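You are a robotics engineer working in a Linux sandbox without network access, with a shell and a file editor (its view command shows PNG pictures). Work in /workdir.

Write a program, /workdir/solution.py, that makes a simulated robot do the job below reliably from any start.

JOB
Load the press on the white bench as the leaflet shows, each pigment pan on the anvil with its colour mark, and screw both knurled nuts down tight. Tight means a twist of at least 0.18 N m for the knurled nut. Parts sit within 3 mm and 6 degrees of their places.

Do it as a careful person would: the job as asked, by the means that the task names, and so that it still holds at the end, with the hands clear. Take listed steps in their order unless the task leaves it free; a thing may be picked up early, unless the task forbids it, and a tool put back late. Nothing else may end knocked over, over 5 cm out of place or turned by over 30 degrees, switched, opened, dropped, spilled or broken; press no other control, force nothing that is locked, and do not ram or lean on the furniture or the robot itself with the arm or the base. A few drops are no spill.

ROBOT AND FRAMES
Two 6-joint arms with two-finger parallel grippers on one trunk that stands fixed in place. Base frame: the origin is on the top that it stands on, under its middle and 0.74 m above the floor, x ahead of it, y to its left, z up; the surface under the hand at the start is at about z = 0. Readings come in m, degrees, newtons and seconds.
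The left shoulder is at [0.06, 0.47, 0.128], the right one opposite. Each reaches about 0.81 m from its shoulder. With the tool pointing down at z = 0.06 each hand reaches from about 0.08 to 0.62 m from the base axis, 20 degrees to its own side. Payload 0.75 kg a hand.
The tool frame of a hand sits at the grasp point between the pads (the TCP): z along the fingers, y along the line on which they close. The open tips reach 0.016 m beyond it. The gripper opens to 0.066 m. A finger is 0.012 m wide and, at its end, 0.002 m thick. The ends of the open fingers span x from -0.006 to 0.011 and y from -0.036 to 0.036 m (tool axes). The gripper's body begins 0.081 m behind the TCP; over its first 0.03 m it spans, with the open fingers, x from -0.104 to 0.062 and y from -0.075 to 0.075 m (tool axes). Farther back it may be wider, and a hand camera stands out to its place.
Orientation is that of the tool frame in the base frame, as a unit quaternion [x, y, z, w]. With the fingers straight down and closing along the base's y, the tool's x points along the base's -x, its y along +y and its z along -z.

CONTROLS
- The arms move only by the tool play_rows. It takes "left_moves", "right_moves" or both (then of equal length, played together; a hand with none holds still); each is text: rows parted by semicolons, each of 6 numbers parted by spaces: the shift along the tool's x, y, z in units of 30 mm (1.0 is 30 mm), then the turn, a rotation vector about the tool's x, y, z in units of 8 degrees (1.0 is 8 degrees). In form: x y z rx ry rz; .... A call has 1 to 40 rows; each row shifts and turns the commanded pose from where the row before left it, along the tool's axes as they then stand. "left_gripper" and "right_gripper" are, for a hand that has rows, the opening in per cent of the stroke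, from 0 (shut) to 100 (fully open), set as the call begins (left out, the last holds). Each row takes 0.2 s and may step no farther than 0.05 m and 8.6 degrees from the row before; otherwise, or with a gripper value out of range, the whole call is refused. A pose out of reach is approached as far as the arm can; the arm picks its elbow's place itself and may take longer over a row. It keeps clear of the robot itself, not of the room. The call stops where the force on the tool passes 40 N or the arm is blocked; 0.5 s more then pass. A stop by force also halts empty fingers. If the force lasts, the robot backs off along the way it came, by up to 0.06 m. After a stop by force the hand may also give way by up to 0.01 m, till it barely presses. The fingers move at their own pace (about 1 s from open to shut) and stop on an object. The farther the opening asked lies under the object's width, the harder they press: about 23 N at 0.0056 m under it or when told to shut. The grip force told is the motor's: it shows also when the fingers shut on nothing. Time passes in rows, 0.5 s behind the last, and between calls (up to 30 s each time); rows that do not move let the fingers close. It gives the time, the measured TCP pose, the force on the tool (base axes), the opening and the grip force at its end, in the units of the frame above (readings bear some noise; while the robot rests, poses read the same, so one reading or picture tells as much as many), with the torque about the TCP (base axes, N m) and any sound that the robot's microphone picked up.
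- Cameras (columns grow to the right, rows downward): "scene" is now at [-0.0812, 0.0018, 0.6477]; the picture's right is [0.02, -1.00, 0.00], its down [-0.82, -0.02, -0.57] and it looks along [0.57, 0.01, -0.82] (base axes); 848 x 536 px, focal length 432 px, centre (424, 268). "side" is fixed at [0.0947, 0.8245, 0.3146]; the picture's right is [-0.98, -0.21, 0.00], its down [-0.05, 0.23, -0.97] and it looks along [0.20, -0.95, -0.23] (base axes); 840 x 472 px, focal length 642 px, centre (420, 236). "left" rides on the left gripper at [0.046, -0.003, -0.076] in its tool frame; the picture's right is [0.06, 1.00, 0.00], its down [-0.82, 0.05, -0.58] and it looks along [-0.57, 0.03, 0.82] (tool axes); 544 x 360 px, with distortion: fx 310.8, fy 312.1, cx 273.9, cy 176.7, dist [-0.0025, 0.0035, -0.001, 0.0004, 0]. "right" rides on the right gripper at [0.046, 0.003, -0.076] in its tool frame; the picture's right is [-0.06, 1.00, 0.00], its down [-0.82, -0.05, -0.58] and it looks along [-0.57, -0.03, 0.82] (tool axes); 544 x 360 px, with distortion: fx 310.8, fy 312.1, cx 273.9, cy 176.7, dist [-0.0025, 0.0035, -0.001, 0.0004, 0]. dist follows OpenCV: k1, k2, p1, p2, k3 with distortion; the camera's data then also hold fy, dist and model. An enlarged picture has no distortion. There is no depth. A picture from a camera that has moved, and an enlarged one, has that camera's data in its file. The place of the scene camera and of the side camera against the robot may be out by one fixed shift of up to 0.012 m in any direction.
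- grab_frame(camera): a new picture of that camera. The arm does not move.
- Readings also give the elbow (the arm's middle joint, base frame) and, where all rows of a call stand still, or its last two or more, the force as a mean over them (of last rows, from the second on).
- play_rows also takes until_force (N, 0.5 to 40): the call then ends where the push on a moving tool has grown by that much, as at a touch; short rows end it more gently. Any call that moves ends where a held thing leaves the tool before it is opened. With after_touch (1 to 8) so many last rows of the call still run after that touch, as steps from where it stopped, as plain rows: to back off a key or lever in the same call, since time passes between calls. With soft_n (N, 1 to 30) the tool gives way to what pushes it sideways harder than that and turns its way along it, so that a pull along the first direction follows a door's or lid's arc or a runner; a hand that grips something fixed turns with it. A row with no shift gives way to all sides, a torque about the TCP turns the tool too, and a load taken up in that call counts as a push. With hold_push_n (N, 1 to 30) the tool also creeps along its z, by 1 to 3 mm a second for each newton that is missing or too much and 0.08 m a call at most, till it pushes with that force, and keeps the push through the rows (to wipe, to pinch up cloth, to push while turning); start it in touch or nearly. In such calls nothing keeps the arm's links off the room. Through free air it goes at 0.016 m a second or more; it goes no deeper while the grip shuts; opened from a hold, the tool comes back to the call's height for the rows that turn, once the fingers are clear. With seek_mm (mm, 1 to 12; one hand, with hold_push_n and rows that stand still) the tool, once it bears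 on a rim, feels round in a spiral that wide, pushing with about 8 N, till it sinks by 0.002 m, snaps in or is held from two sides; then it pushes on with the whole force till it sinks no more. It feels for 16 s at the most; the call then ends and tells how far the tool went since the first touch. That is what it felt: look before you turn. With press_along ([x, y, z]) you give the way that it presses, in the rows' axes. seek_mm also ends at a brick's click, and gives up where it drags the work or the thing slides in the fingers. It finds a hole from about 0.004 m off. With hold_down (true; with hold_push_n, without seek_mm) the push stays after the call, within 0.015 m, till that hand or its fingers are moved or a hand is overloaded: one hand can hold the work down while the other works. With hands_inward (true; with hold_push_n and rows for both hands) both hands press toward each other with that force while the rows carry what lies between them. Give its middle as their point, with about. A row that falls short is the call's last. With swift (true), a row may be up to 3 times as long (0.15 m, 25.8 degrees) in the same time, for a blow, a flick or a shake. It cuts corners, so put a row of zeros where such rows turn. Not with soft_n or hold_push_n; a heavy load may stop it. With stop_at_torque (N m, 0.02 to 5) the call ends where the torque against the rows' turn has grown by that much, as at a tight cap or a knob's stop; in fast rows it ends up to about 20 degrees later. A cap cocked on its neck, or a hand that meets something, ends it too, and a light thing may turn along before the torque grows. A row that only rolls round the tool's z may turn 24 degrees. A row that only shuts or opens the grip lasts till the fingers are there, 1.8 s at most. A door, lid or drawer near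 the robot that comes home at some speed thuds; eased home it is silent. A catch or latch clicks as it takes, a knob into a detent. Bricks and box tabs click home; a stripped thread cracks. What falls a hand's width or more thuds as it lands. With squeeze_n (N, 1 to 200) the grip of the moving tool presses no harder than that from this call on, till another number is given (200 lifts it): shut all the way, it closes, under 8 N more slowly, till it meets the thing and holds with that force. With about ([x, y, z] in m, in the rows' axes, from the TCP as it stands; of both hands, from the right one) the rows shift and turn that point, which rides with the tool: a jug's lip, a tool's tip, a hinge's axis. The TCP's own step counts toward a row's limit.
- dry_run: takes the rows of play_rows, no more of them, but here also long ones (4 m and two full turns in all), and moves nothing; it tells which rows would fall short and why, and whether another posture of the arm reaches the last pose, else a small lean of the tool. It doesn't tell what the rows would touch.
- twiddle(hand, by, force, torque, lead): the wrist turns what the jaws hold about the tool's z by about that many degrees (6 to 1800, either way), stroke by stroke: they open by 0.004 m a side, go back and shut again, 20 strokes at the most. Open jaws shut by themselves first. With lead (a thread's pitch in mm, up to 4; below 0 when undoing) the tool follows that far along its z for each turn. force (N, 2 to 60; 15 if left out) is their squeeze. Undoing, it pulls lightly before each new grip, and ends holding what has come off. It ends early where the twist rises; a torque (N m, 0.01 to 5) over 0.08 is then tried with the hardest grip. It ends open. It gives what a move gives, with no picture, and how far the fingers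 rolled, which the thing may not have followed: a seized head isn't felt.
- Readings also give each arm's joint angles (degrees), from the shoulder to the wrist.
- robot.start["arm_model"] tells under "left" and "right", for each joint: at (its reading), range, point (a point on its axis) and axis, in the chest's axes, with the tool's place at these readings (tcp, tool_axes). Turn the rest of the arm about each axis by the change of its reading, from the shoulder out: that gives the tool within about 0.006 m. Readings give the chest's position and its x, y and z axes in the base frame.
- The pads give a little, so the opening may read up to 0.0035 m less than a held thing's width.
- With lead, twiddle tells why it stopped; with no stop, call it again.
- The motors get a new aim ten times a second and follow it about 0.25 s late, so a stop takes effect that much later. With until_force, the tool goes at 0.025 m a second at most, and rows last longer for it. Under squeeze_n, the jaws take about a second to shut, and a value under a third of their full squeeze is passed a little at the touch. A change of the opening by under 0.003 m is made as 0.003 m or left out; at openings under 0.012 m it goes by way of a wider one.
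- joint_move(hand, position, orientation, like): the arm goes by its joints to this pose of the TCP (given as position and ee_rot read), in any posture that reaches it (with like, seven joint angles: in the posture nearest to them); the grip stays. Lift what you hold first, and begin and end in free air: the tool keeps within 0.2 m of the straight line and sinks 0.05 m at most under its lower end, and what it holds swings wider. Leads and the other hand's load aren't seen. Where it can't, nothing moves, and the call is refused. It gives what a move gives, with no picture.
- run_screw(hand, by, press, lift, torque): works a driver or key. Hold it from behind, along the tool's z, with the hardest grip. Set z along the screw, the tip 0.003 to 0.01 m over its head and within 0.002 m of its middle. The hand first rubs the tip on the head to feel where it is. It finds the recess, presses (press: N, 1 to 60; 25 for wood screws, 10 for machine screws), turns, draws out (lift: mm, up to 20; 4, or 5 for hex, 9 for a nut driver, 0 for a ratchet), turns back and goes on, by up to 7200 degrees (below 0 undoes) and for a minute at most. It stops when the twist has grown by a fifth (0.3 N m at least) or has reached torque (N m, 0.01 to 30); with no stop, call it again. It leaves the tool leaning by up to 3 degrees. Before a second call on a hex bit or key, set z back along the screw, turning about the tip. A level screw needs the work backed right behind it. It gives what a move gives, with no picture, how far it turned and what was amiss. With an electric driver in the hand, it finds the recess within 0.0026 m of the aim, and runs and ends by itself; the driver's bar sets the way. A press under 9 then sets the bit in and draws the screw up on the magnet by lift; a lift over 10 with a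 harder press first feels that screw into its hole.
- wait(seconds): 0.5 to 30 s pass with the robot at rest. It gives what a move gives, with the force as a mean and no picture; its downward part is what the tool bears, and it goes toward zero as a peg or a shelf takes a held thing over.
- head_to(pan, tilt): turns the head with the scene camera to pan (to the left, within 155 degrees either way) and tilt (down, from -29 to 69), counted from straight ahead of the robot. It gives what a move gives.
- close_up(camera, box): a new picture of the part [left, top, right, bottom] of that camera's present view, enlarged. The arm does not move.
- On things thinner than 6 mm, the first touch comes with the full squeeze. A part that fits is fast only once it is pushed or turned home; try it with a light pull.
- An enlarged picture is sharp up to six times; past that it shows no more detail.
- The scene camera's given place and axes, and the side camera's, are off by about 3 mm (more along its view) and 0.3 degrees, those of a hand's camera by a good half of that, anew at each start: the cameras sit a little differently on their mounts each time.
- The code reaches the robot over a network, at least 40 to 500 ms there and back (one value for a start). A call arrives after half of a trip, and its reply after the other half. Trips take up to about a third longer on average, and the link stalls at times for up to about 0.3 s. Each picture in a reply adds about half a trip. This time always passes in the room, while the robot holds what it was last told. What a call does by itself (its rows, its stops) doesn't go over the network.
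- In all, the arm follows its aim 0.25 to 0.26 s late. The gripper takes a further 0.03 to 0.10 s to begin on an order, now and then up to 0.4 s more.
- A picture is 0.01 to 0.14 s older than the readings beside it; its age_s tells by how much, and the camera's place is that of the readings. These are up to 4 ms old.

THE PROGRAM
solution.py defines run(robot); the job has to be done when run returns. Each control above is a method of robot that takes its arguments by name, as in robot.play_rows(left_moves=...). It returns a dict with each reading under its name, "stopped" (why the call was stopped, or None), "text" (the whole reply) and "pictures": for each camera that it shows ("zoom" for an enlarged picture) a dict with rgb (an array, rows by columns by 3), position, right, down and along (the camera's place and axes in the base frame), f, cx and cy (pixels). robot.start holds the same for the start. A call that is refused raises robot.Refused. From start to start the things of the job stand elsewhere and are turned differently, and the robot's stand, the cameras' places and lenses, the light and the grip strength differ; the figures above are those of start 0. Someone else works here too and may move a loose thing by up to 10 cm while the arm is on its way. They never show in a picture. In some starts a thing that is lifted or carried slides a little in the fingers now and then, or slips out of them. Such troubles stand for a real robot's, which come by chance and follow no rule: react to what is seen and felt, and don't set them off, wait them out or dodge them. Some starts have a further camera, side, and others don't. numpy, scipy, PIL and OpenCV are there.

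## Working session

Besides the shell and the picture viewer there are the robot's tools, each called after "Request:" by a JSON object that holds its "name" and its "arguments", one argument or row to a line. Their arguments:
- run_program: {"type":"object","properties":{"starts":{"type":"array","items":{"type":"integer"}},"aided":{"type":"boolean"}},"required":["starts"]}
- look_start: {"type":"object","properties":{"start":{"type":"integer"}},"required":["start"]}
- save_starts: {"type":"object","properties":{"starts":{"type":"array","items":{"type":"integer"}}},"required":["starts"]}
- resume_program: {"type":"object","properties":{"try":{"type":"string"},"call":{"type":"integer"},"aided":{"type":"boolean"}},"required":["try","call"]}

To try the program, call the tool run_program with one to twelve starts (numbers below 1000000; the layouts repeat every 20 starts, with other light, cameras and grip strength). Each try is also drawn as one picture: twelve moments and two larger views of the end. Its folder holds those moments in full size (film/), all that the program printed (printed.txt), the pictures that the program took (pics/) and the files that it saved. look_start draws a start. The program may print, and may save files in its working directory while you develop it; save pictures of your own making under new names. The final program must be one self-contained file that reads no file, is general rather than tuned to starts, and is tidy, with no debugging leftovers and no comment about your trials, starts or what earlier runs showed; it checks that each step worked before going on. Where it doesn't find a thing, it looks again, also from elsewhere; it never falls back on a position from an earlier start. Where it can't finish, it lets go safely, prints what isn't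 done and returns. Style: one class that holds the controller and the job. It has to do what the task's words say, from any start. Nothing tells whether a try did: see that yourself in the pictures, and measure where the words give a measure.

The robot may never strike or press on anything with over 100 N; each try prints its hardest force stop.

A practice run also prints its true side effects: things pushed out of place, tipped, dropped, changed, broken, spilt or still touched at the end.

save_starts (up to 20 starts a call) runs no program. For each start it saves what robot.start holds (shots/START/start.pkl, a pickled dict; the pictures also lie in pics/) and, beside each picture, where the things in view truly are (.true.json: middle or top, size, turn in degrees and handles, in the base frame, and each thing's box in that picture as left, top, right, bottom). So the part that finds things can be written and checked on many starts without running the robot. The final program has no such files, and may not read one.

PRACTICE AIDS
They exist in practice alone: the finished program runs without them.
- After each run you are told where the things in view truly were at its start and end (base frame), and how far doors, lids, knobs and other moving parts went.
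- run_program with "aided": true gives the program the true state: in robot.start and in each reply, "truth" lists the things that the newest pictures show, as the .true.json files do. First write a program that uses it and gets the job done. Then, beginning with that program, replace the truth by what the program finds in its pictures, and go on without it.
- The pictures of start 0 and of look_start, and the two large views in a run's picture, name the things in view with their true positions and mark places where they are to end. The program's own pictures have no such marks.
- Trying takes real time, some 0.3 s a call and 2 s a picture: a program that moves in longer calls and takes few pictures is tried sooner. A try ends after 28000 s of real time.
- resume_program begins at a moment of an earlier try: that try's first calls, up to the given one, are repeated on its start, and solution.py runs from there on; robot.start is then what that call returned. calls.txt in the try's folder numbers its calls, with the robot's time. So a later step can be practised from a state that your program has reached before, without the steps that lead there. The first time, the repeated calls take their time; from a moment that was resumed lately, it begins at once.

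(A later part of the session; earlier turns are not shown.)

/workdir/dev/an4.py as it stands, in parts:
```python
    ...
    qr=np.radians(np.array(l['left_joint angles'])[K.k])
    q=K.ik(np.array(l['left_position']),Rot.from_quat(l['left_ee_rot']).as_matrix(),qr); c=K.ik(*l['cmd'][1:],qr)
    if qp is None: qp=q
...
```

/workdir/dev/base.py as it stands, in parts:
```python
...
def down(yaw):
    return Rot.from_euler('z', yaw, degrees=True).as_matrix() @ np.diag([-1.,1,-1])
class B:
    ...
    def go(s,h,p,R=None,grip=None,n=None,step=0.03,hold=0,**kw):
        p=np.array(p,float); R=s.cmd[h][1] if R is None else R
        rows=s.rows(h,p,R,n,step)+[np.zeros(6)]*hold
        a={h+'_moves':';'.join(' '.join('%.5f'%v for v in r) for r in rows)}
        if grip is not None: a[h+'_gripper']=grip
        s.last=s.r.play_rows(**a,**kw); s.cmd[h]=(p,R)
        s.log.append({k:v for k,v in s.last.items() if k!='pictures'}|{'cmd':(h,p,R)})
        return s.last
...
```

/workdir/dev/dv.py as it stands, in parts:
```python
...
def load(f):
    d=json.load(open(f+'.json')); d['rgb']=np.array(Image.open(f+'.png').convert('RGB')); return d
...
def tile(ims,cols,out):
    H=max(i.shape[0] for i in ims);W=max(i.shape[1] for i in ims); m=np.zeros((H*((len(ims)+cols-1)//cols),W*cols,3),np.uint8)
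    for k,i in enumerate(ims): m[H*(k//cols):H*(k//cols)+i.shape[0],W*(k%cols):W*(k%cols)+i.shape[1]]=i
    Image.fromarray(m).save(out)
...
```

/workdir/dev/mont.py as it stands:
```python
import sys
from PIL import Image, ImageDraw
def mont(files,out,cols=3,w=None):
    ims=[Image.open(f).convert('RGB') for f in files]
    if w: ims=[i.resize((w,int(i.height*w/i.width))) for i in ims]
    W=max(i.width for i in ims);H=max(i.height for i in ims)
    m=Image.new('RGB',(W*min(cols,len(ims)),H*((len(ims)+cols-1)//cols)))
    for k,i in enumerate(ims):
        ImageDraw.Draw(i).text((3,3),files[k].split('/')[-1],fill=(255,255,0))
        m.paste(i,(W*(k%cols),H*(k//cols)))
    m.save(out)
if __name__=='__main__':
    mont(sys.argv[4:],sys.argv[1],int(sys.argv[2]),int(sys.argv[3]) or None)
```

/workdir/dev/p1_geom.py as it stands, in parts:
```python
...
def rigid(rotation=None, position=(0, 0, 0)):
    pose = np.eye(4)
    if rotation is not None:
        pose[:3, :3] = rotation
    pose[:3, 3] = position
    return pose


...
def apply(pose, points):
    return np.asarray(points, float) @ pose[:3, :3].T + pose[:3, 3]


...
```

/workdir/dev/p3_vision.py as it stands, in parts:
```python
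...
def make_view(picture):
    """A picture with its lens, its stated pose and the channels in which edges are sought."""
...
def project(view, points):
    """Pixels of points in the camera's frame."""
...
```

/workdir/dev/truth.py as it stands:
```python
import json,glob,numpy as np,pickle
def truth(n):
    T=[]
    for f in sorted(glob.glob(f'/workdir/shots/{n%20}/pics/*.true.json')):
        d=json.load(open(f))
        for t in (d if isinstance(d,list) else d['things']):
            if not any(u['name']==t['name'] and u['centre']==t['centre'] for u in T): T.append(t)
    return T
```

View /tmp/a.png

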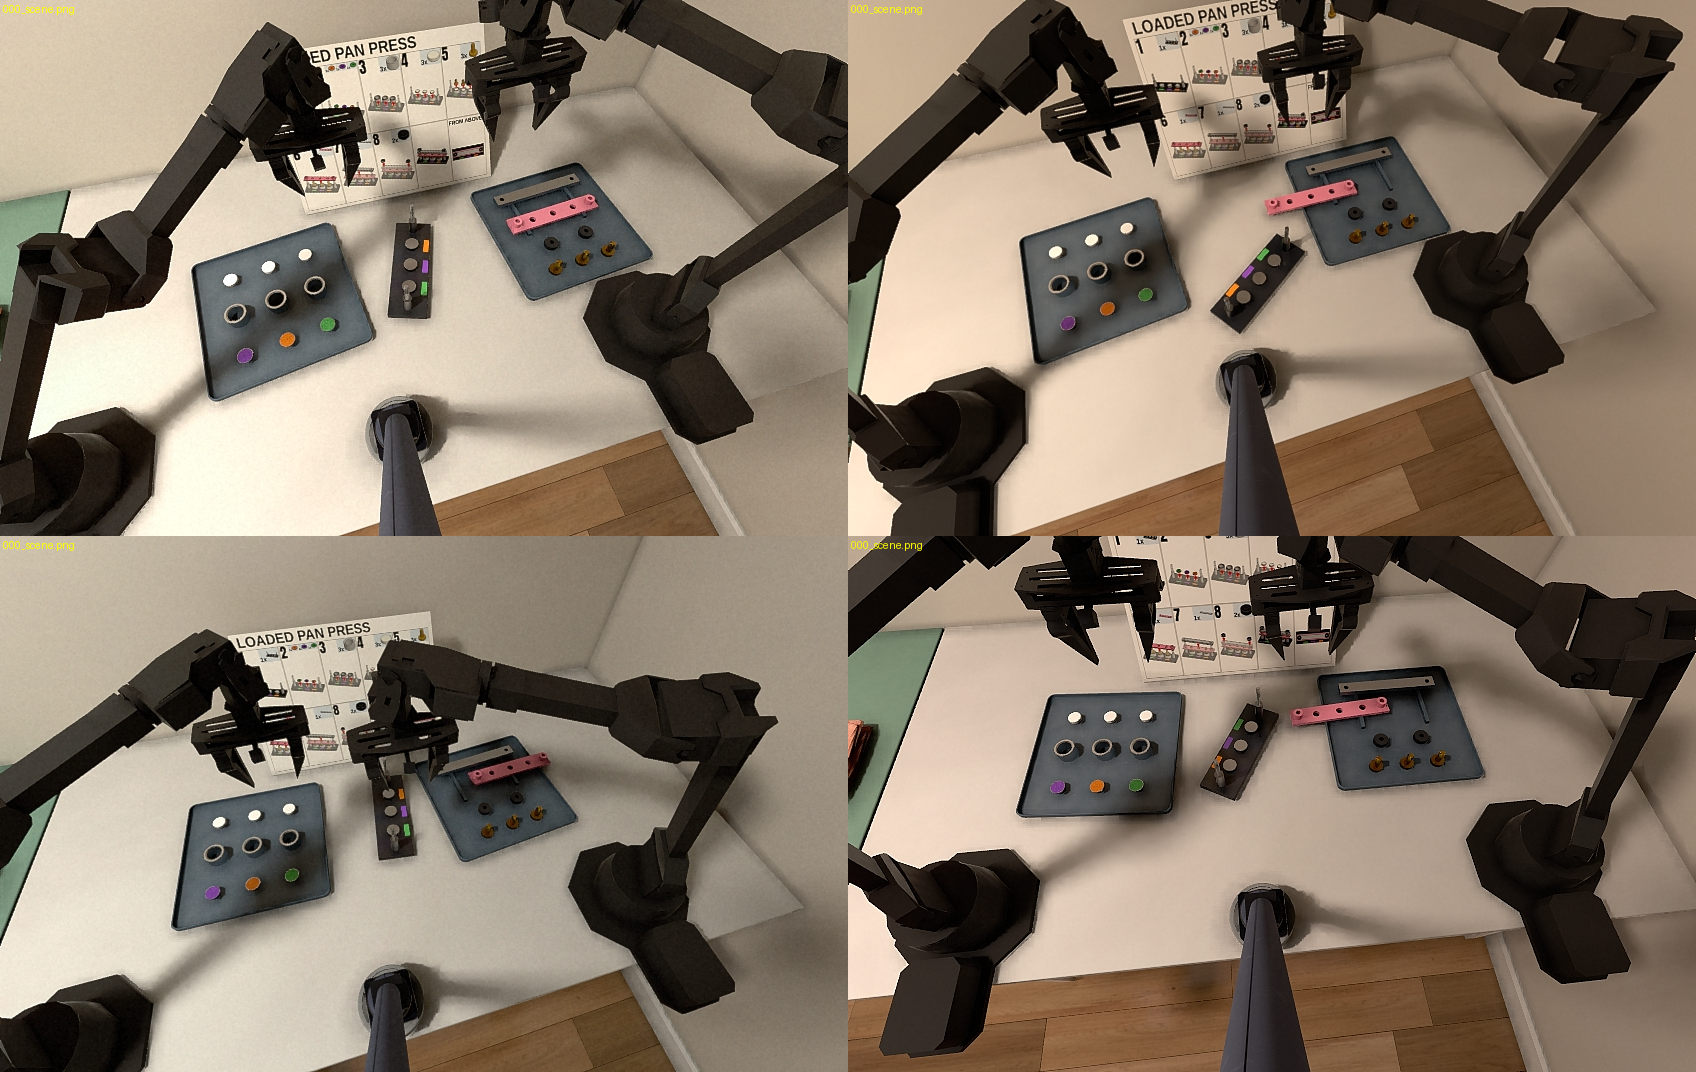

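```bash
cd /workdir && cat > /tmp/x.py <<'E'
def run(robot):
    b=B(robot)
    b.go('left',[0.26,0.39,0.24],down(-22),hold=1); b.go('right',[0.26,-0.39,0.24],down(22),hold=1)
    r=robot.head_to(pan=0,tilt=58)
    r=robot.grab_frame(camera='scene'); p=r['pictures']['scene']; print(list(r.keys())[:6])
    A=np.array([p['right'],p['down'],p['along']])
    for y0,y1 in ((.06,.5),(-.22,.24),(-.52,-.08)):
        c=(np.array([[x,y,0.01] for x in (.1,.52) for y in (y0,y1)])-p['position'])@A.T
        u=c[:,:2]/c[:,2:]*p['f']+[p['cx'],p['cy']]
        z=robot.close_up(camera='scene',box=[int(v) for v in np.r_[np.maximum(u.min(0),0),np.minimum(u.max(0),[848,536])]])['pictures']['zoom']
    print(z['rgb'].shape,z['f'],z['cx'],z['cy'],z['along'],p['along'])
    if 'side' in robot.start['pictures'] and abs(robot.start['left_position'][0]-0.3108)<1e-3:
        for yaw,g in ((-12,100),(-102,40)):
            b.go('left',[0.2,0.3,0.12],down(yaw),hold=2,grip=g); b.go('left',[0.2,0.3,0.12],down(yaw),hold=3)
            robot.close_up(camera='side',box=[220,0,620,420]); robot.grab_frame(camera='left')
            pickle.dump({k:v for k,v in b.last.items() if k!='pictures'},open('r%d.pkl'%g,'wb'))
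E
cat dev/base.py /tmp/x.py > solution.py
```

```text
(no output)
```

Request:
{"name": "run_program", "arguments": {
  "starts": [0,1,3,8,11,16,18]
}}

```text
start 0: the program ran to its end; ended at 16 s after 15 calls; force stops 0; side effects: none; picture: runs/008_start0/film.png
truly, at the start (base frame, m): three pan press middle [0.297, -0.035, 0.046], turned 151.0 degrees; pan of loose green pigment middle [0.248, 0.177, 0.015], turned -97.0 degrees; die collar middle [0.345, 0.31, 0.015], turned -97.0 degrees; pressing tile middle [0.424, 0.3, 0.014], turned -97.0 degrees; brass plunger middle [0.27, -0.265, 0.021], turned -89.0 degrees; pan of loose purple pigment middle [0.265, 0.32, 0.015], turned -97.0 degrees; die collar middle [0.336, 0.238, 0.015], turned -97.0 degrees; pressing tile middle [0.415, 0.229, 0.014], turned -97.0 degrees; brass plunger middle [0.272, -0.325, 0.021], turned -89.0 degrees; pan of loose orange pigment middle [0.257, 0.248, 0.015], turned -97.0 degrees; die collar middle [0.327, 0.167, 0.015], turned -97.0 degrees; pressing tile middle [0.407, 0.157, 0.014], turned -97.0 degrees; brass plunger middle [0.273, -0.385, 0.021], turned -89.0 degrees; guide plate middle [0.389, -0.322, 0.022], turned -89.0 degrees; pressure bar middle [0.457, -0.321, 0.018], turned -89.0 degrees; knurled nut middle [0.324, -0.284, 0.012], turned -89.0 degrees
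truly, at the end (base frame, m): three pan press middle [0.297, -0.035, 0.046], turned 151.0 degrees; pan of loose green pigment middle [0.248, 0.177, 0.015], turned -97.0 degrees; die collar middle [0.345, 0.31, 0.015], turned -97.0 degrees; pressing tile middle [0.424, 0.3, 0.014], turned -97.0 degrees; brass plunger middle [0.27, -0.265, 0.021], turned -89.0 degrees; pan of loose purple pigment middle [0.265, 0.32, 0.015], turned -97.0 degrees; die collar middle [0.336, 0.238, 0.015], turned -97.0 degrees; pressing tile middle [0.415, 0.229, 0.014], turned -97.0 degrees; brass plunger middle [0.272, -0.325, 0.021], turned -89.0 degrees; pan of loose orange pigment middle [0.257, 0.248, 0.015], turned -97.0 degrees; die collar middle [0.327, 0.167, 0.015], turned -97.0 degrees; pressing tile middle [0.407, 0.157, 0.014], turned -97.0 degrees; brass plunger middle [0.273, -0.385, 0.021], turned -89.0 degrees; guide plate middle [0.389, -0.322, 0.022], turned -89.0 degrees; pressure bar middle [0.457, -0.321, 0.018], turned -89.0 degrees; knurled nut middle [0.324, -0.284, 0.012], turned -89.0 degrees
['stopped', 'text', 'taken', 'pictures']
(536, 848, 3) 1096.2 -75.2 228.6 [ 0.5294  0.0007 -0.8484] [ 0.5294  0.0007 -0.8484]

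start 1: the program ran to its end; ended at 7 s after 7 calls; force stops 0; side effects: none; picture: runs/008_start1/film.png
truly, at the start (base frame, m): three pan press middle [0.287, -0.091, 0.046], turned -18.0 degrees; pan of loose green pigment middle [0.208, 0.081, 0.015], turned -82.0 degrees; die collar middle [0.269, 0.234, 0.015], turned -82.0 degrees; pressing tile middle [0.348, 0.244, 0.014], turned -82.0 degrees; brass plunger middle [0.208, -0.362, 0.021], turned -85.0 degrees; pan of loose purple pigment middle [0.19, 0.223, 0.015], turned -82.0 degrees; die collar middle [0.278, 0.162, 0.015], turned -82.0 degrees; pressing tile middle [0.358, 0.173, 0.014], turned -82.0 degrees; brass plunger middle [0.213, -0.421, 0.021], turned -85.0 degrees; pan of loose orange pigment middle [0.199, 0.152, 0.015], turned -82.0 degrees; die collar middle [0.288, 0.091, 0.015], turned -82.0 degrees; pressing tile middle [0.367, 0.102, 0.014], turned -82.0 degrees; brass plunger middle [0.218, -0.481, 0.021], turned -85.0 degrees; guide plate middle [0.33, -0.411, 0.022], turned -85.0 degrees; pressure bar middle [0.397, -0.405, 0.018], turned -85.0 degrees; knurled nut middle [0.262, -0.377, 0.012], turned -85.0 degrees
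truly, at the end (base frame, m): three pan press middle [0.287, -0.091, 0.046], turned -18.0 degrees; pan of loose green pigment middle [0.208, 0.081, 0.015], turned -82.0 degrees; die collar middle [0.269, 0.234, 0.015], turned -82.0 degrees; pressing tile middle [0.348, 0.244, 0.014], turned -82.0 degrees; brass plunger middle [0.208, -0.362, 0.021], turned -85.0 degrees; pan of loose purple pigment middle [0.19, 0.223, 0.015], turned -82.0 degrees; die collar middle [0.278, 0.162, 0.015], turned -82.0 degrees; pressing tile middle [0.358, 0.173, 0.014], turned -82.0 degrees; brass plunger middle [0.213, -0.421, 0.021], turned -85.0 degrees; pan of loose orange pigment middle [0.199, 0.152, 0.015], turned -82.0 degrees; die collar middle [0.288, 0.091, 0.015], turned -82.0 degrees; pressing tile middle [0.367, 0.102, 0.014], turned -82.0 degrees; brass plunger middle [0.218, -0.481, 0.021], turned -85.0 degrees; guide plate middle [0.33, -0.411, 0.022], turned -85.0 degrees; pressure bar middle [0.397, -0.405, 0.018], turned -85.0 degrees; knurled nut middle [0.262, -0.377, 0.012], turned -85.0 degrees
['stopped', 'text', 'taken', 'pictures']
(536, 848, 3) 1100.7 -76.2 229.3 [ 0.5291 -0.0002 -0.8486] [ 0.5291 -0.0002 -0.8486]

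start 3: the program ran to its end; ended at 8 s after 7 calls; force stops 0; side effects: none; picture: runs/008_start3/film.png
truly, at the start (base frame, m): three pan press middle [0.279, 0.058, 0.046], turned -147.0 degrees; pan of loose green pigment middle [0.212, 0.257, 0.015], turned -97.0 degrees; die collar middle [0.308, 0.391, 0.015], turned -97.0 degrees; pressing tile middle [0.387, 0.382, 0.014], turned -97.0 degrees; brass plunger middle [0.221, -0.198, 0.021], turned -93.0 degrees; pan of loose purple pigment middle [0.228, 0.4, 0.015], turned -97.0 degrees; die collar middle [0.3, 0.32, 0.015], turned -97.0 degrees; pressing tile middle [0.379, 0.31, 0.014], turned -97.0 degrees; brass plunger middle [0.218, -0.258, 0.021], turned -93.0 degrees; pan of loose orange pigment middle [0.22, 0.329, 0.015], turned -97.0 degrees; die collar middle [0.291, 0.248, 0.015], turned -97.0 degrees; pressing tile middle [0.371, 0.239, 0.014], turned -97.0 degrees; brass plunger middle [0.215, -0.318, 0.021], turned -93.0 degrees; guide plate middle [0.335, -0.264, 0.022], turned -93.0 degrees; pressure bar middle [0.402, -0.268, 0.018], turned -93.0 degrees; knurled nut middle [0.273, -0.221, 0.012], turned -93.0 degrees
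truly, at the end (base frame, m): three pan press middle [0.279, 0.058, 0.046], turned -147.0 degrees; pan of loose green pigment middle [0.212, 0.257, 0.015], turned -97.0 degrees; die collar middle [0.308, 0.391, 0.015], turned -97.0 degrees; pressing tile middle [0.387, 0.382, 0.014], turned -97.0 degrees; brass plunger middle [0.221, -0.198, 0.021], turned -93.0 degrees; pan of loose purple pigment middle [0.228, 0.4, 0.015], turned -97.0 degrees; die collar middle [0.3, 0.32, 0.015], turned -97.0 degrees; pressing tile middle [0.379, 0.31, 0.014], turned -97.0 degrees; brass plunger middle [0.218, -0.258, 0.021], turned -93.0 degrees; pan of loose orange pigment middle [0.22, 0.329, 0.015], turned -97.0 degrees; die collar middle [0.291, 0.248, 0.015], turned -97.0 degrees; pressing tile middle [0.371, 0.239, 0.014], turned -97.0 degrees; brass plunger middle [0.215, -0.318, 0.021], turned -93.0 degrees; guide plate middle [0.335, -0.264, 0.022], turned -93.0 degrees; pressure bar middle [0.402, -0.268, 0.018], turned -93.0 degrees; knurled nut middle [0.273, -0.221, 0.012], turned -93.0 degrees
['stopped', 'text', 'taken', 'pictures']
(536, 848, 3) 1099.7 -75.3 228.5 [ 0.5298 -0.0004 -0.8481] [ 0.5299 -0.0004 -0.8481]

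start 8: the program ran to its end; ended at 5 s after 7 calls; force stops 0; side effects: none; picture: runs/008_start8/film.png
truly, at the start (base frame, m): three pan press middle [0.308, 0.119, 0.046], turned -18.0 degrees; pan of loose green pigment middle [0.248, 0.284, 0.015], turned -84.0 degrees; die collar middle [0.314, 0.436, 0.015], turned -84.0 degrees; pressing tile middle [0.393, 0.443, 0.014], turned -84.0 degrees; brass plunger middle [0.26, -0.171, 0.021], turned -91.0 degrees; pan of loose purple pigment middle [0.234, 0.428, 0.015], turned -84.0 degrees; die collar middle [0.321, 0.364, 0.015], turned -84.0 degrees; pressing tile middle [0.4, 0.372, 0.014], turned -84.0 degrees; brass plunger middle [0.259, -0.231, 0.021], turned -91.0 degrees; pan of loose orange pigment middle [0.241, 0.356, 0.015], turned -84.0 degrees; die collar middle [0.328, 0.292, 0.015], turned -84.0 degrees; pressing tile middle [0.407, 0.3, 0.014], turned -84.0 degrees; brass plunger middle [0.259, -0.291, 0.021], turned -91.0 degrees; guide plate middle [0.376, -0.232, 0.022], turned -91.0 degrees; pressure bar middle [0.444, -0.233, 0.018], turned -91.0 degrees; knurled nut middle [0.313, -0.192, 0.012], turned -91.0 degrees
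truly, at the end (base frame, m): three pan press middle [0.308, 0.119, 0.046], turned -18.0 degrees; pan of loose green pigment middle [0.248, 0.284, 0.015], turned -84.0 degrees; die collar middle [0.314, 0.436, 0.015], turned -84.0 degrees; pressing tile middle [0.393, 0.443, 0.014], turned -84.0 degrees; brass plunger middle [0.26, -0.171, 0.021], turned -91.0 degrees; pan of loose purple pigment middle [0.234, 0.428, 0.015], turned -84.0 degrees; die collar middle [0.321, 0.364, 0.015], turned -84.0 degrees; pressing tile middle [0.4, 0.372, 0.014], turned -84.0 degrees; brass plunger middle [0.259, -0.231, 0.021], turned -91.0 degrees; pan of loose orange pigment middle [0.241, 0.356, 0.015], turned -84.0 degrees; die collar middle [0.328, 0.292, 0.015], turned -84.0 degrees; pressing tile middle [0.407, 0.3, 0.014], turned -84.0 degrees; brass plunger middle [0.259, -0.291, 0.021], turned -91.0 degrees; guide plate middle [0.376, -0.232, 0.022], turned -91.0 degrees; pressure bar middle [0.444, -0.233, 0.018], turned -91.0 degrees; knurled nut middle [0.313, -0.192, 0.012], turned -91.0 degrees
['stopped', 'text', 'taken', 'pictures']
(536, 848, 3) 1091.9 -75.3 225.8 [ 0.5307  0.0012 -0.8476] [ 0.5307  0.0012 -0.8476]

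start 11: the program ran to its end; ended at 7 s after 7 calls; force stops 0; side effects: none; picture: runs/008_start11/film.png
truly, at the start (base frame, m): three pan press middle [0.178, -0.074, 0.046], turned 126.0 degrees; pan of loose green pigment middle [0.211, 0.141, 0.015], turned -84.0 degrees; die collar middle [0.277, 0.292, 0.015], turned -84.0 degrees; pressing tile middle [0.356, 0.299, 0.014], turned -84.0 degrees; brass plunger middle [0.212, -0.29, 0.021], turned -90.0 degrees; pan of loose purple pigment middle [0.197, 0.284, 0.015], turned -84.0 degrees; die collar middle [0.283, 0.22, 0.015], turned -84.0 degrees; pressing tile middle [0.363, 0.228, 0.014], turned -84.0 degrees; brass plunger middle [0.212, -0.35, 0.021], turned -90.0 degrees; pan of loose orange pigment middle [0.204, 0.212, 0.015], turned -84.0 degrees; die collar middle [0.29, 0.148, 0.015], turned -84.0 degrees; pressing tile middle [0.37, 0.156, 0.014], turned -84.0 degrees; brass plunger middle [0.212, -0.41, 0.021], turned -90.0 degrees; guide plate middle [0.331, -0.235, 0.022], turned 89.0 degrees; pressure bar middle [0.397, -0.35, 0.018], turned -90.0 degrees; knurled nut middle [0.265, -0.31, 0.012], turned -90.0 degrees
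truly, at the end (base frame, m): three pan press middle [0.178, -0.074, 0.046], turned 126.0 degrees; pan of loose green pigment middle [0.211, 0.141, 0.015], turned -84.0 degrees; die collar middle [0.277, 0.292, 0.015], turned -84.0 degrees; pressing tile middle [0.356, 0.299, 0.014], turned -84.0 degrees; brass plunger middle [0.212, -0.29, 0.021], turned -90.0 degrees; pan of loose purple pigment middle [0.197, 0.284, 0.015], turned -84.0 degrees; die collar middle [0.283, 0.22, 0.015], turned -84.0 degrees; pressing tile middle [0.363, 0.228, 0.014], turned -84.0 degrees; brass plunger middle [0.212, -0.35, 0.021], turned -90.0 degrees; pan of loose orange pigment middle [0.204, 0.212, 0.015], turned -84.0 degrees; die collar middle [0.29, 0.148, 0.015], turned -84.0 degrees; pressing tile middle [0.37, 0.156, 0.014], turned -84.0 degrees; brass plunger middle [0.212, -0.41, 0.021], turned -90.0 degrees; guide plate middle [0.331, -0.235, 0.022], turned 89.0 degrees; pressure bar middle [0.397, -0.35, 0.018], turned -90.0 degrees; knurled nut middle [0.265, -0.31, 0.012], turned -90.0 degrees
['stopped', 'text', 'taken', 'pictures']
(536, 848, 3) 1092.4 -71.7 226.2 [ 0.5308  0.0003 -0.8475] [ 0.5308  0.0003 -0.8475]

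start 16: the program ran to its end; ended at 7 s after 7 calls; force stops 0; side effects: none; picture: runs/008_start16/film.png
truly, at the start (base frame, m): three pan press middle [0.353, -0.076, 0.046], turned -7.0 degrees; pan of loose green pigment middle [0.261, 0.138, 0.015], turned -91.0 degrees; die collar middle [0.344, 0.281, 0.015], turned -91.0 degrees; pressing tile middle [0.424, 0.279, 0.014], turned -91.0 degrees; brass plunger middle [0.255, -0.261, 0.021], turned -84.0 degrees; pan of loose purple pigment middle [0.264, 0.282, 0.015], turned -91.0 degrees; die collar middle [0.343, 0.209, 0.015], turned -91.0 degrees; pressing tile middle [0.423, 0.207, 0.014], turned -91.0 degrees; brass plunger middle [0.261, -0.32, 0.021], turned -84.0 degrees; pan of loose orange pigment middle [0.263, 0.21, 0.015], turned -91.0 degrees; die collar middle [0.341, 0.137, 0.015], turned -91.0 degrees; pressing tile middle [0.421, 0.135, 0.014], turned -91.0 degrees; brass plunger middle [0.267, -0.38, 0.021], turned -84.0 degrees; guide plate middle [0.401, -0.375, 0.022], turned 94.0 degrees; pressure bar middle [0.445, -0.301, 0.018], turned -84.0 degrees; knurled nut middle [0.309, -0.275, 0.012], turned -84.0 degrees
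truly, at the end (base frame, m): three pan press middle [0.353, -0.076, 0.046], turned -7.0 degrees; pan of loose green pigment middle [0.261, 0.138, 0.015], turned -91.0 degrees; die collar middle [0.344, 0.281, 0.015], turned -91.0 degrees; pressing tile middle [0.424, 0.279, 0.014], turned -91.0 degrees; brass plunger middle [0.255, -0.261, 0.021], turned -84.0 degrees; pan of loose purple pigment middle [0.264, 0.282, 0.015], turned -91.0 degrees; die collar middle [0.343, 0.209, 0.015], turned -91.0 degrees; pressing tile middle [0.423, 0.207, 0.014], turned -91.0 degrees; brass plunger middle [0.261, -0.32, 0.021], turned -84.0 degrees; pan of loose orange pigment middle [0.263, 0.21, 0.015], turned -91.0 degrees; die collar middle [0.341, 0.137, 0.015], turned -91.0 degrees; pressing tile middle [0.421, 0.135, 0.014], turned -91.0 degrees; brass plunger middle [0.267, -0.38, 0.021], turned -84.0 degrees; guide plate middle [0.401, -0.375, 0.022], turned 94.0 degrees; pressure bar middle [0.445, -0.301, 0.018], turned -84.0 degrees; knurled nut middle [0.309, -0.275, 0.012], turned -84.0 degrees
['stopped', 'text', 'taken', 'pictures']
(536, 848, 3) 1094.4 -72.0 228.0 [ 0.5306 -0.0004 -0.8476] [ 0.5306 -0.0004 -0.8476]

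start 18: the program ran to its end; ended at 6 s after 7 calls; force stops 0; side effects: none; picture: runs/008_start18/film.png
truly, at the start (base frame, m): three pan press middle [0.266, -0.073, 0.046], turned -163.0 degrees; pan of loose green pigment middle [0.215, 0.18, 0.015], turned -91.0 degrees; die collar middle [0.297, 0.323, 0.015], turned -91.0 degrees; pressing tile middle [0.377, 0.321, 0.014], turned -91.0 degrees; brass plunger middle [0.212, -0.24, 0.021], turned -90.0 degrees; pan of loose purple pigment middle [0.217, 0.324, 0.015], turned -91.0 degrees; die collar middle [0.296, 0.251, 0.015], turned -91.0 degrees; pressing tile middle [0.376, 0.249, 0.014], turned -91.0 degrees; brass plunger middle [0.212, -0.3, 0.021], turned -90.0 degrees; pan of loose orange pigment middle [0.216, 0.252, 0.015], turned -91.0 degrees; die collar middle [0.295, 0.179, 0.015], turned -91.0 degrees; pressing tile middle [0.375, 0.177, 0.014], turned -91.0 degrees; brass plunger middle [0.212, -0.36, 0.021], turned -90.0 degrees; guide plate middle [0.329, -0.3, 0.022], turned -90.0 degrees; pressure bar middle [0.397, -0.3, 0.018], turned -90.0 degrees; knurled nut middle [0.265, -0.26, 0.012], turned -90.0 degrees
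truly, at the end (base frame, m): three pan press middle [0.266, -0.073, 0.046], turned -163.0 degrees; pan of loose green pigment middle [0.215, 0.18, 0.015], turned -91.0 degrees; die collar middle [0.297, 0.323, 0.015], turned -91.0 degrees; pressing tile middle [0.377, 0.321, 0.014], turned -91.0 degrees; brass plunger middle [0.212, -0.24, 0.021], turned -90.0 degrees; pan of loose purple pigment middle [0.217, 0.324, 0.015], turned -91.0 degrees; die collar middle [0.296, 0.251, 0.015], turned -91.0 degrees; pressing tile middle [0.376, 0.249, 0.014], turned -91.0 degrees; brass plunger middle [0.212, -0.3, 0.021], turned -90.0 degrees; pan of loose orange pigment middle [0.216, 0.252, 0.015], turned -91.0 degrees; die collar middle [0.295, 0.179, 0.015], turned -91.0 degrees; pressing tile middle [0.375, 0.177, 0.014], turned -91.0 degrees; brass plunger middle [0.212, -0.36, 0.021], turned -90.0 degrees; guide plate middle [0.329, -0.3, 0.022], turned -90.0 degrees; pressure bar middle [0.397, -0.3, 0.018], turned -90.0 degrees; knurled nut middle [0.265, -0.26, 0.012], turned -90.0 degrees
['stopped', 'text', 'taken', 'pictures']
(536, 848, 3) 1096.3 -72.5 226.9 [ 0.5305 -0.0008 -0.8477] [ 0.5304 -0.0008 -0.8477]
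```

```bash
cd /workdir
ls runs/008_start0/pics runs/008_start1/pics | tr '\n' ' '; python3 dev/mont.py /tmp/a.png 3 600 runs/008_start{1,3,16,18}/pics/*zoom.png; python3 dev/mont.py /tmp/b.png 2 0 runs/008_start0/pics/01*zoom.png runs/008_start0/pics/004_scene.png runs/008_start8/pics/004_scene.png
```

```text
runs/008_start0/pics: 000_left.json 000_left.png 000_right.json 000_right.png 000_scene.json 000_scene.png 000_side.json 000_side.png 005_scene.json 005_scene.png 006_zoom.json 006_zoom.png 007_zoom.json 007_zoom.png 008_zoom.json 008_zoom.png 011_zoom.json 011_zoom.png 012_left.json 012_left.png 016_zoom.json 016_zoom.png 017_left.json 017_left.png  runs/008_start1/pics: 000_left.json 000_left.png 000_right.json 000_right.png 000_scene.json 000_scene.png 000_side.json 000_side.png 005_scene.json 005_scene.png 006_zoom.json 006_zoom.png 007_zoom.json 007_zoom.png 008_zoom.json 008_zoom.png Traceback (most recent call last):
  File "/workdir/dev/mont.py", line 13, in <module>
    mont(sys.argv[4:],sys.argv[1],int(sys.argv[2]),int(sys.argv[3]) or None)
    ~~~~^^^^^^^^^^^^^^^^^^^^^^^^^^^^^^^^^^^^^^^^^^^^^^^^^^^^^^^^^^^^^^^^^^^^
  File "/workdir/dev/mont.py", line 4, in mont
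    ims=[Image.open(f).convert('RGB') for f in files]
         ~~~~~~~~~~^^^
    fp = builtins.open(filename, "rb")
FileNotFoundError: [Errno 2] No such file or directory: 'runs/008_start0/pics/004_scene.png'
```

View /tmp/a.png

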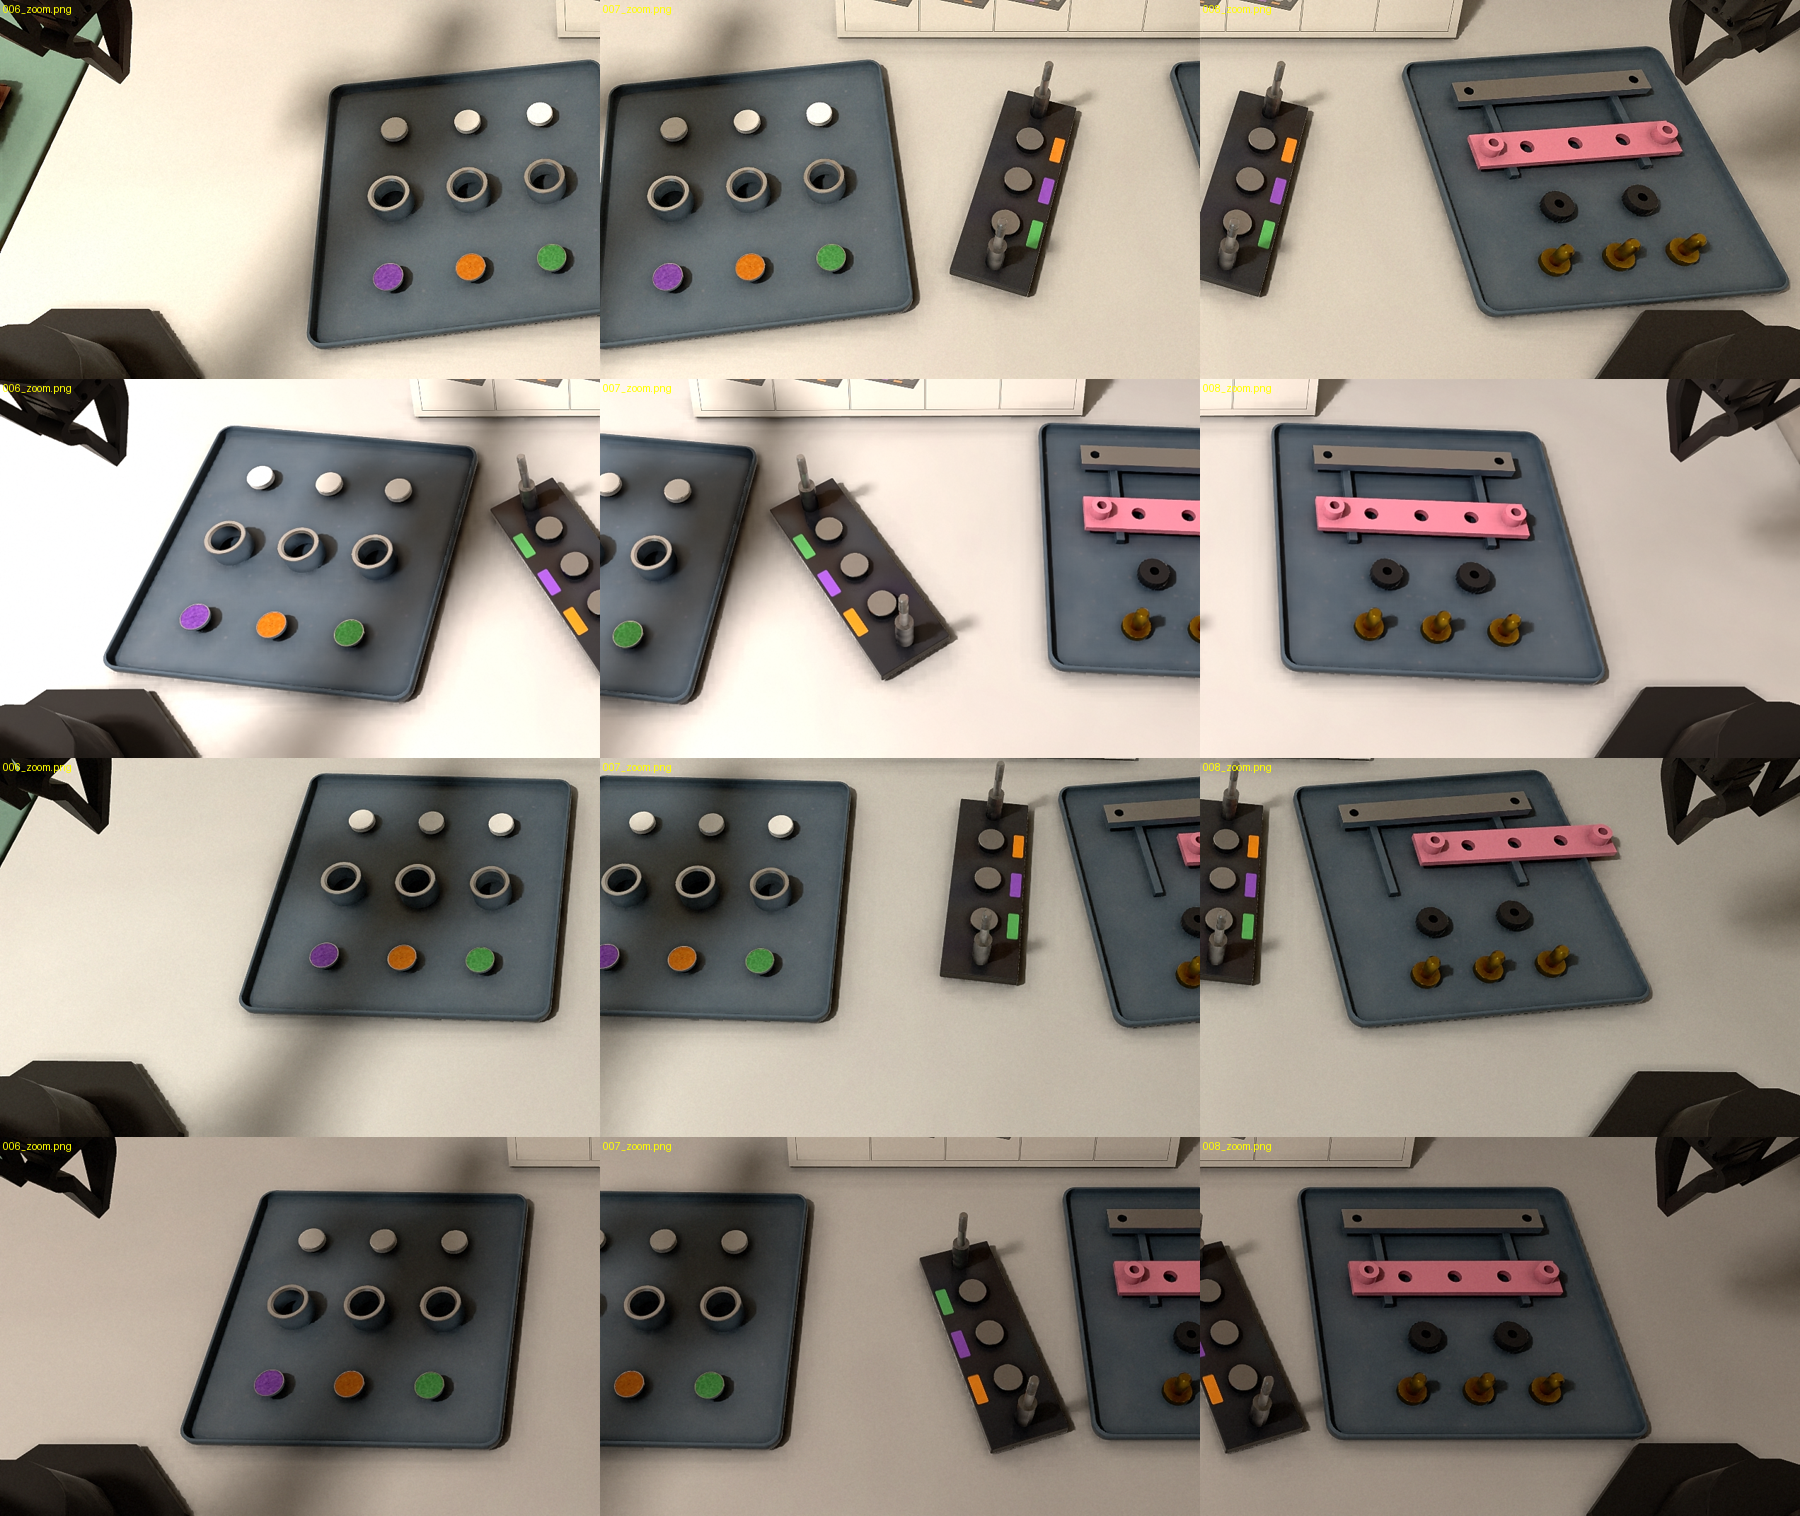

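View /tmp/b.png

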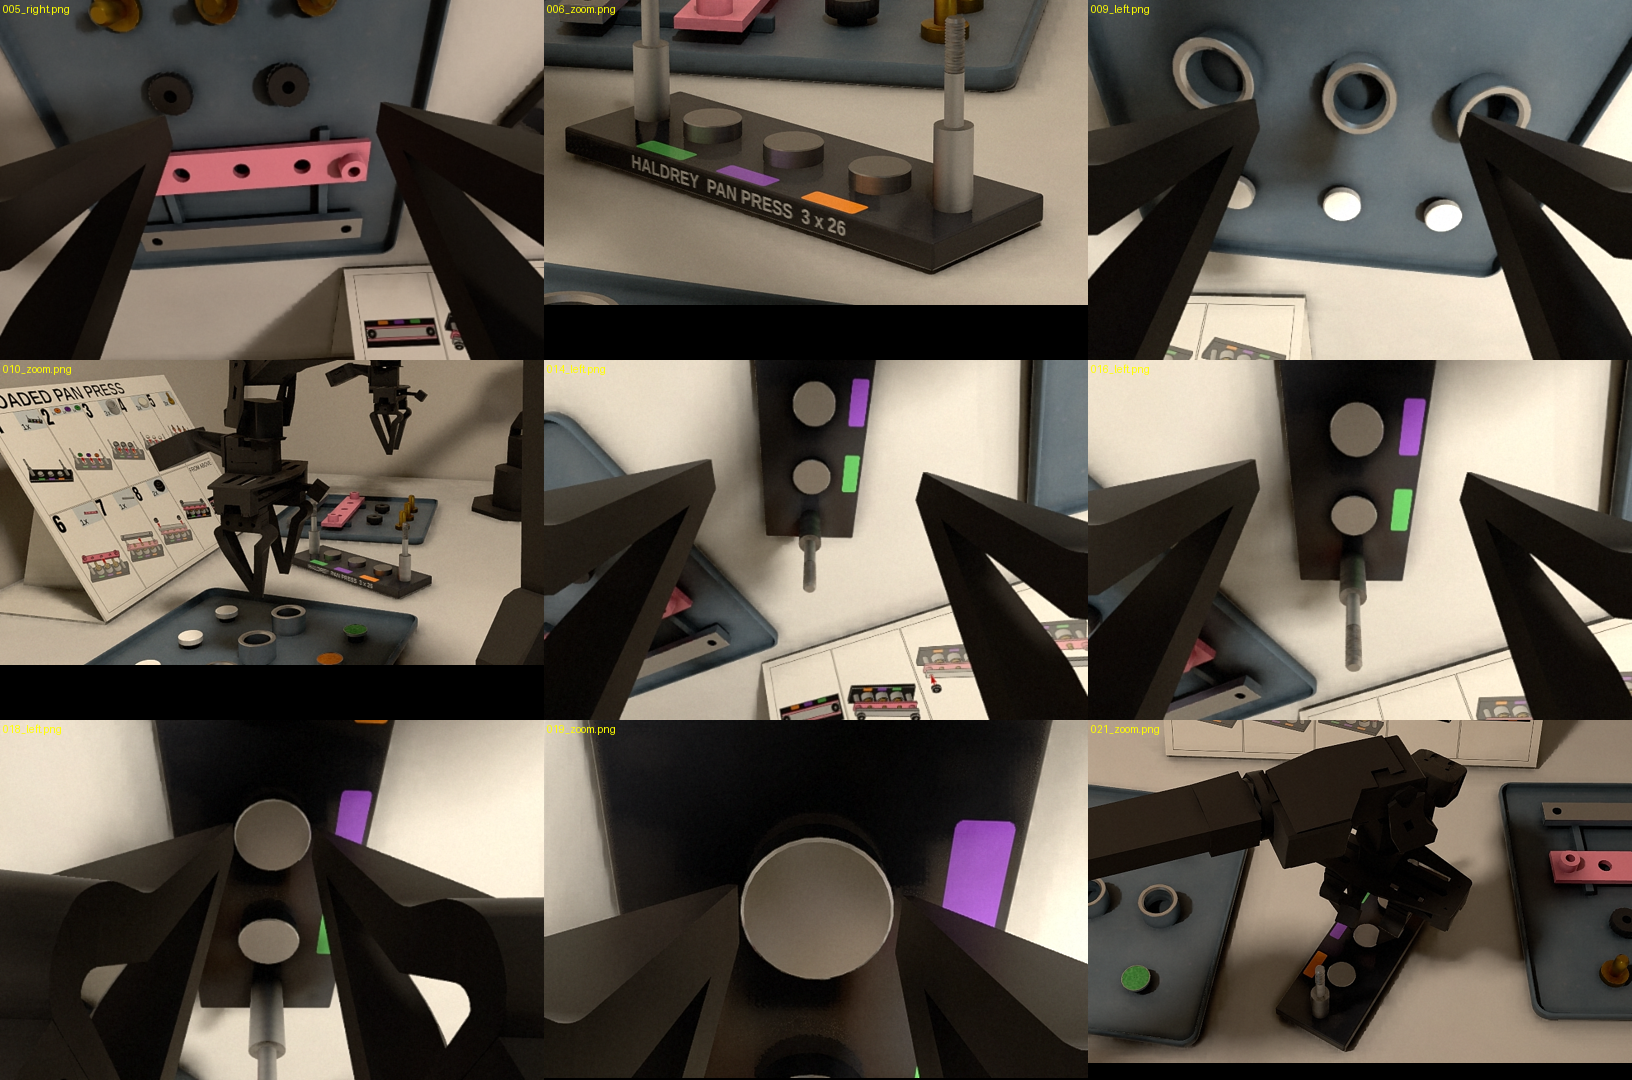

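```bash
cd /workdir/dev && cat > e2.py <<'E'
from dv import *
ims=[]
for n,g,ax in (('011',100,0),('016',40,1)):
    v=make_view(load(f'../runs/008_start0/pics/{n}_zoom')); r=pickle.load(open(f'../runs/008_start0/r{g}.pkl','rb'))
    T=inv(v.pose)@rigid(Rotation.from_quat(r['left_ee_rot']).as_matrix(),np.array(r['left_position'])*1000)
    im=np.clip((v.rgb/255)**0.55*255,0,255).astype(np.uint8); sc=1.7; im=cv2.resize(im,None,fx=sc,fy=sc,interpolation=cv2.INTER_CUBIC)
    for a in range(-120,121,20):
        for z in range(-200,21,20):
            p=np.zeros(3);p[ax]=a;p[2]=z; u=project(v,apply(T,p))*sc
            cv2.circle(im,(int(u[0]),int(u[1])),2,(255,255,0) if a and z else (255,0,0),-1)
            if z==20: cv2.putText(im,str(a),(int(u[0])-10,int(u[1])+15),0,0.4,(255,0,0))
            if a==120: cv2.putText(im,str(z),(int(u[0])-10,int(u[1])+15),0,0.4,(255,0,0))
    ims.append(im)
tile(ims,2,'/tmp/b.png')
E
python3 e2.py
```

```text
(no output)
```

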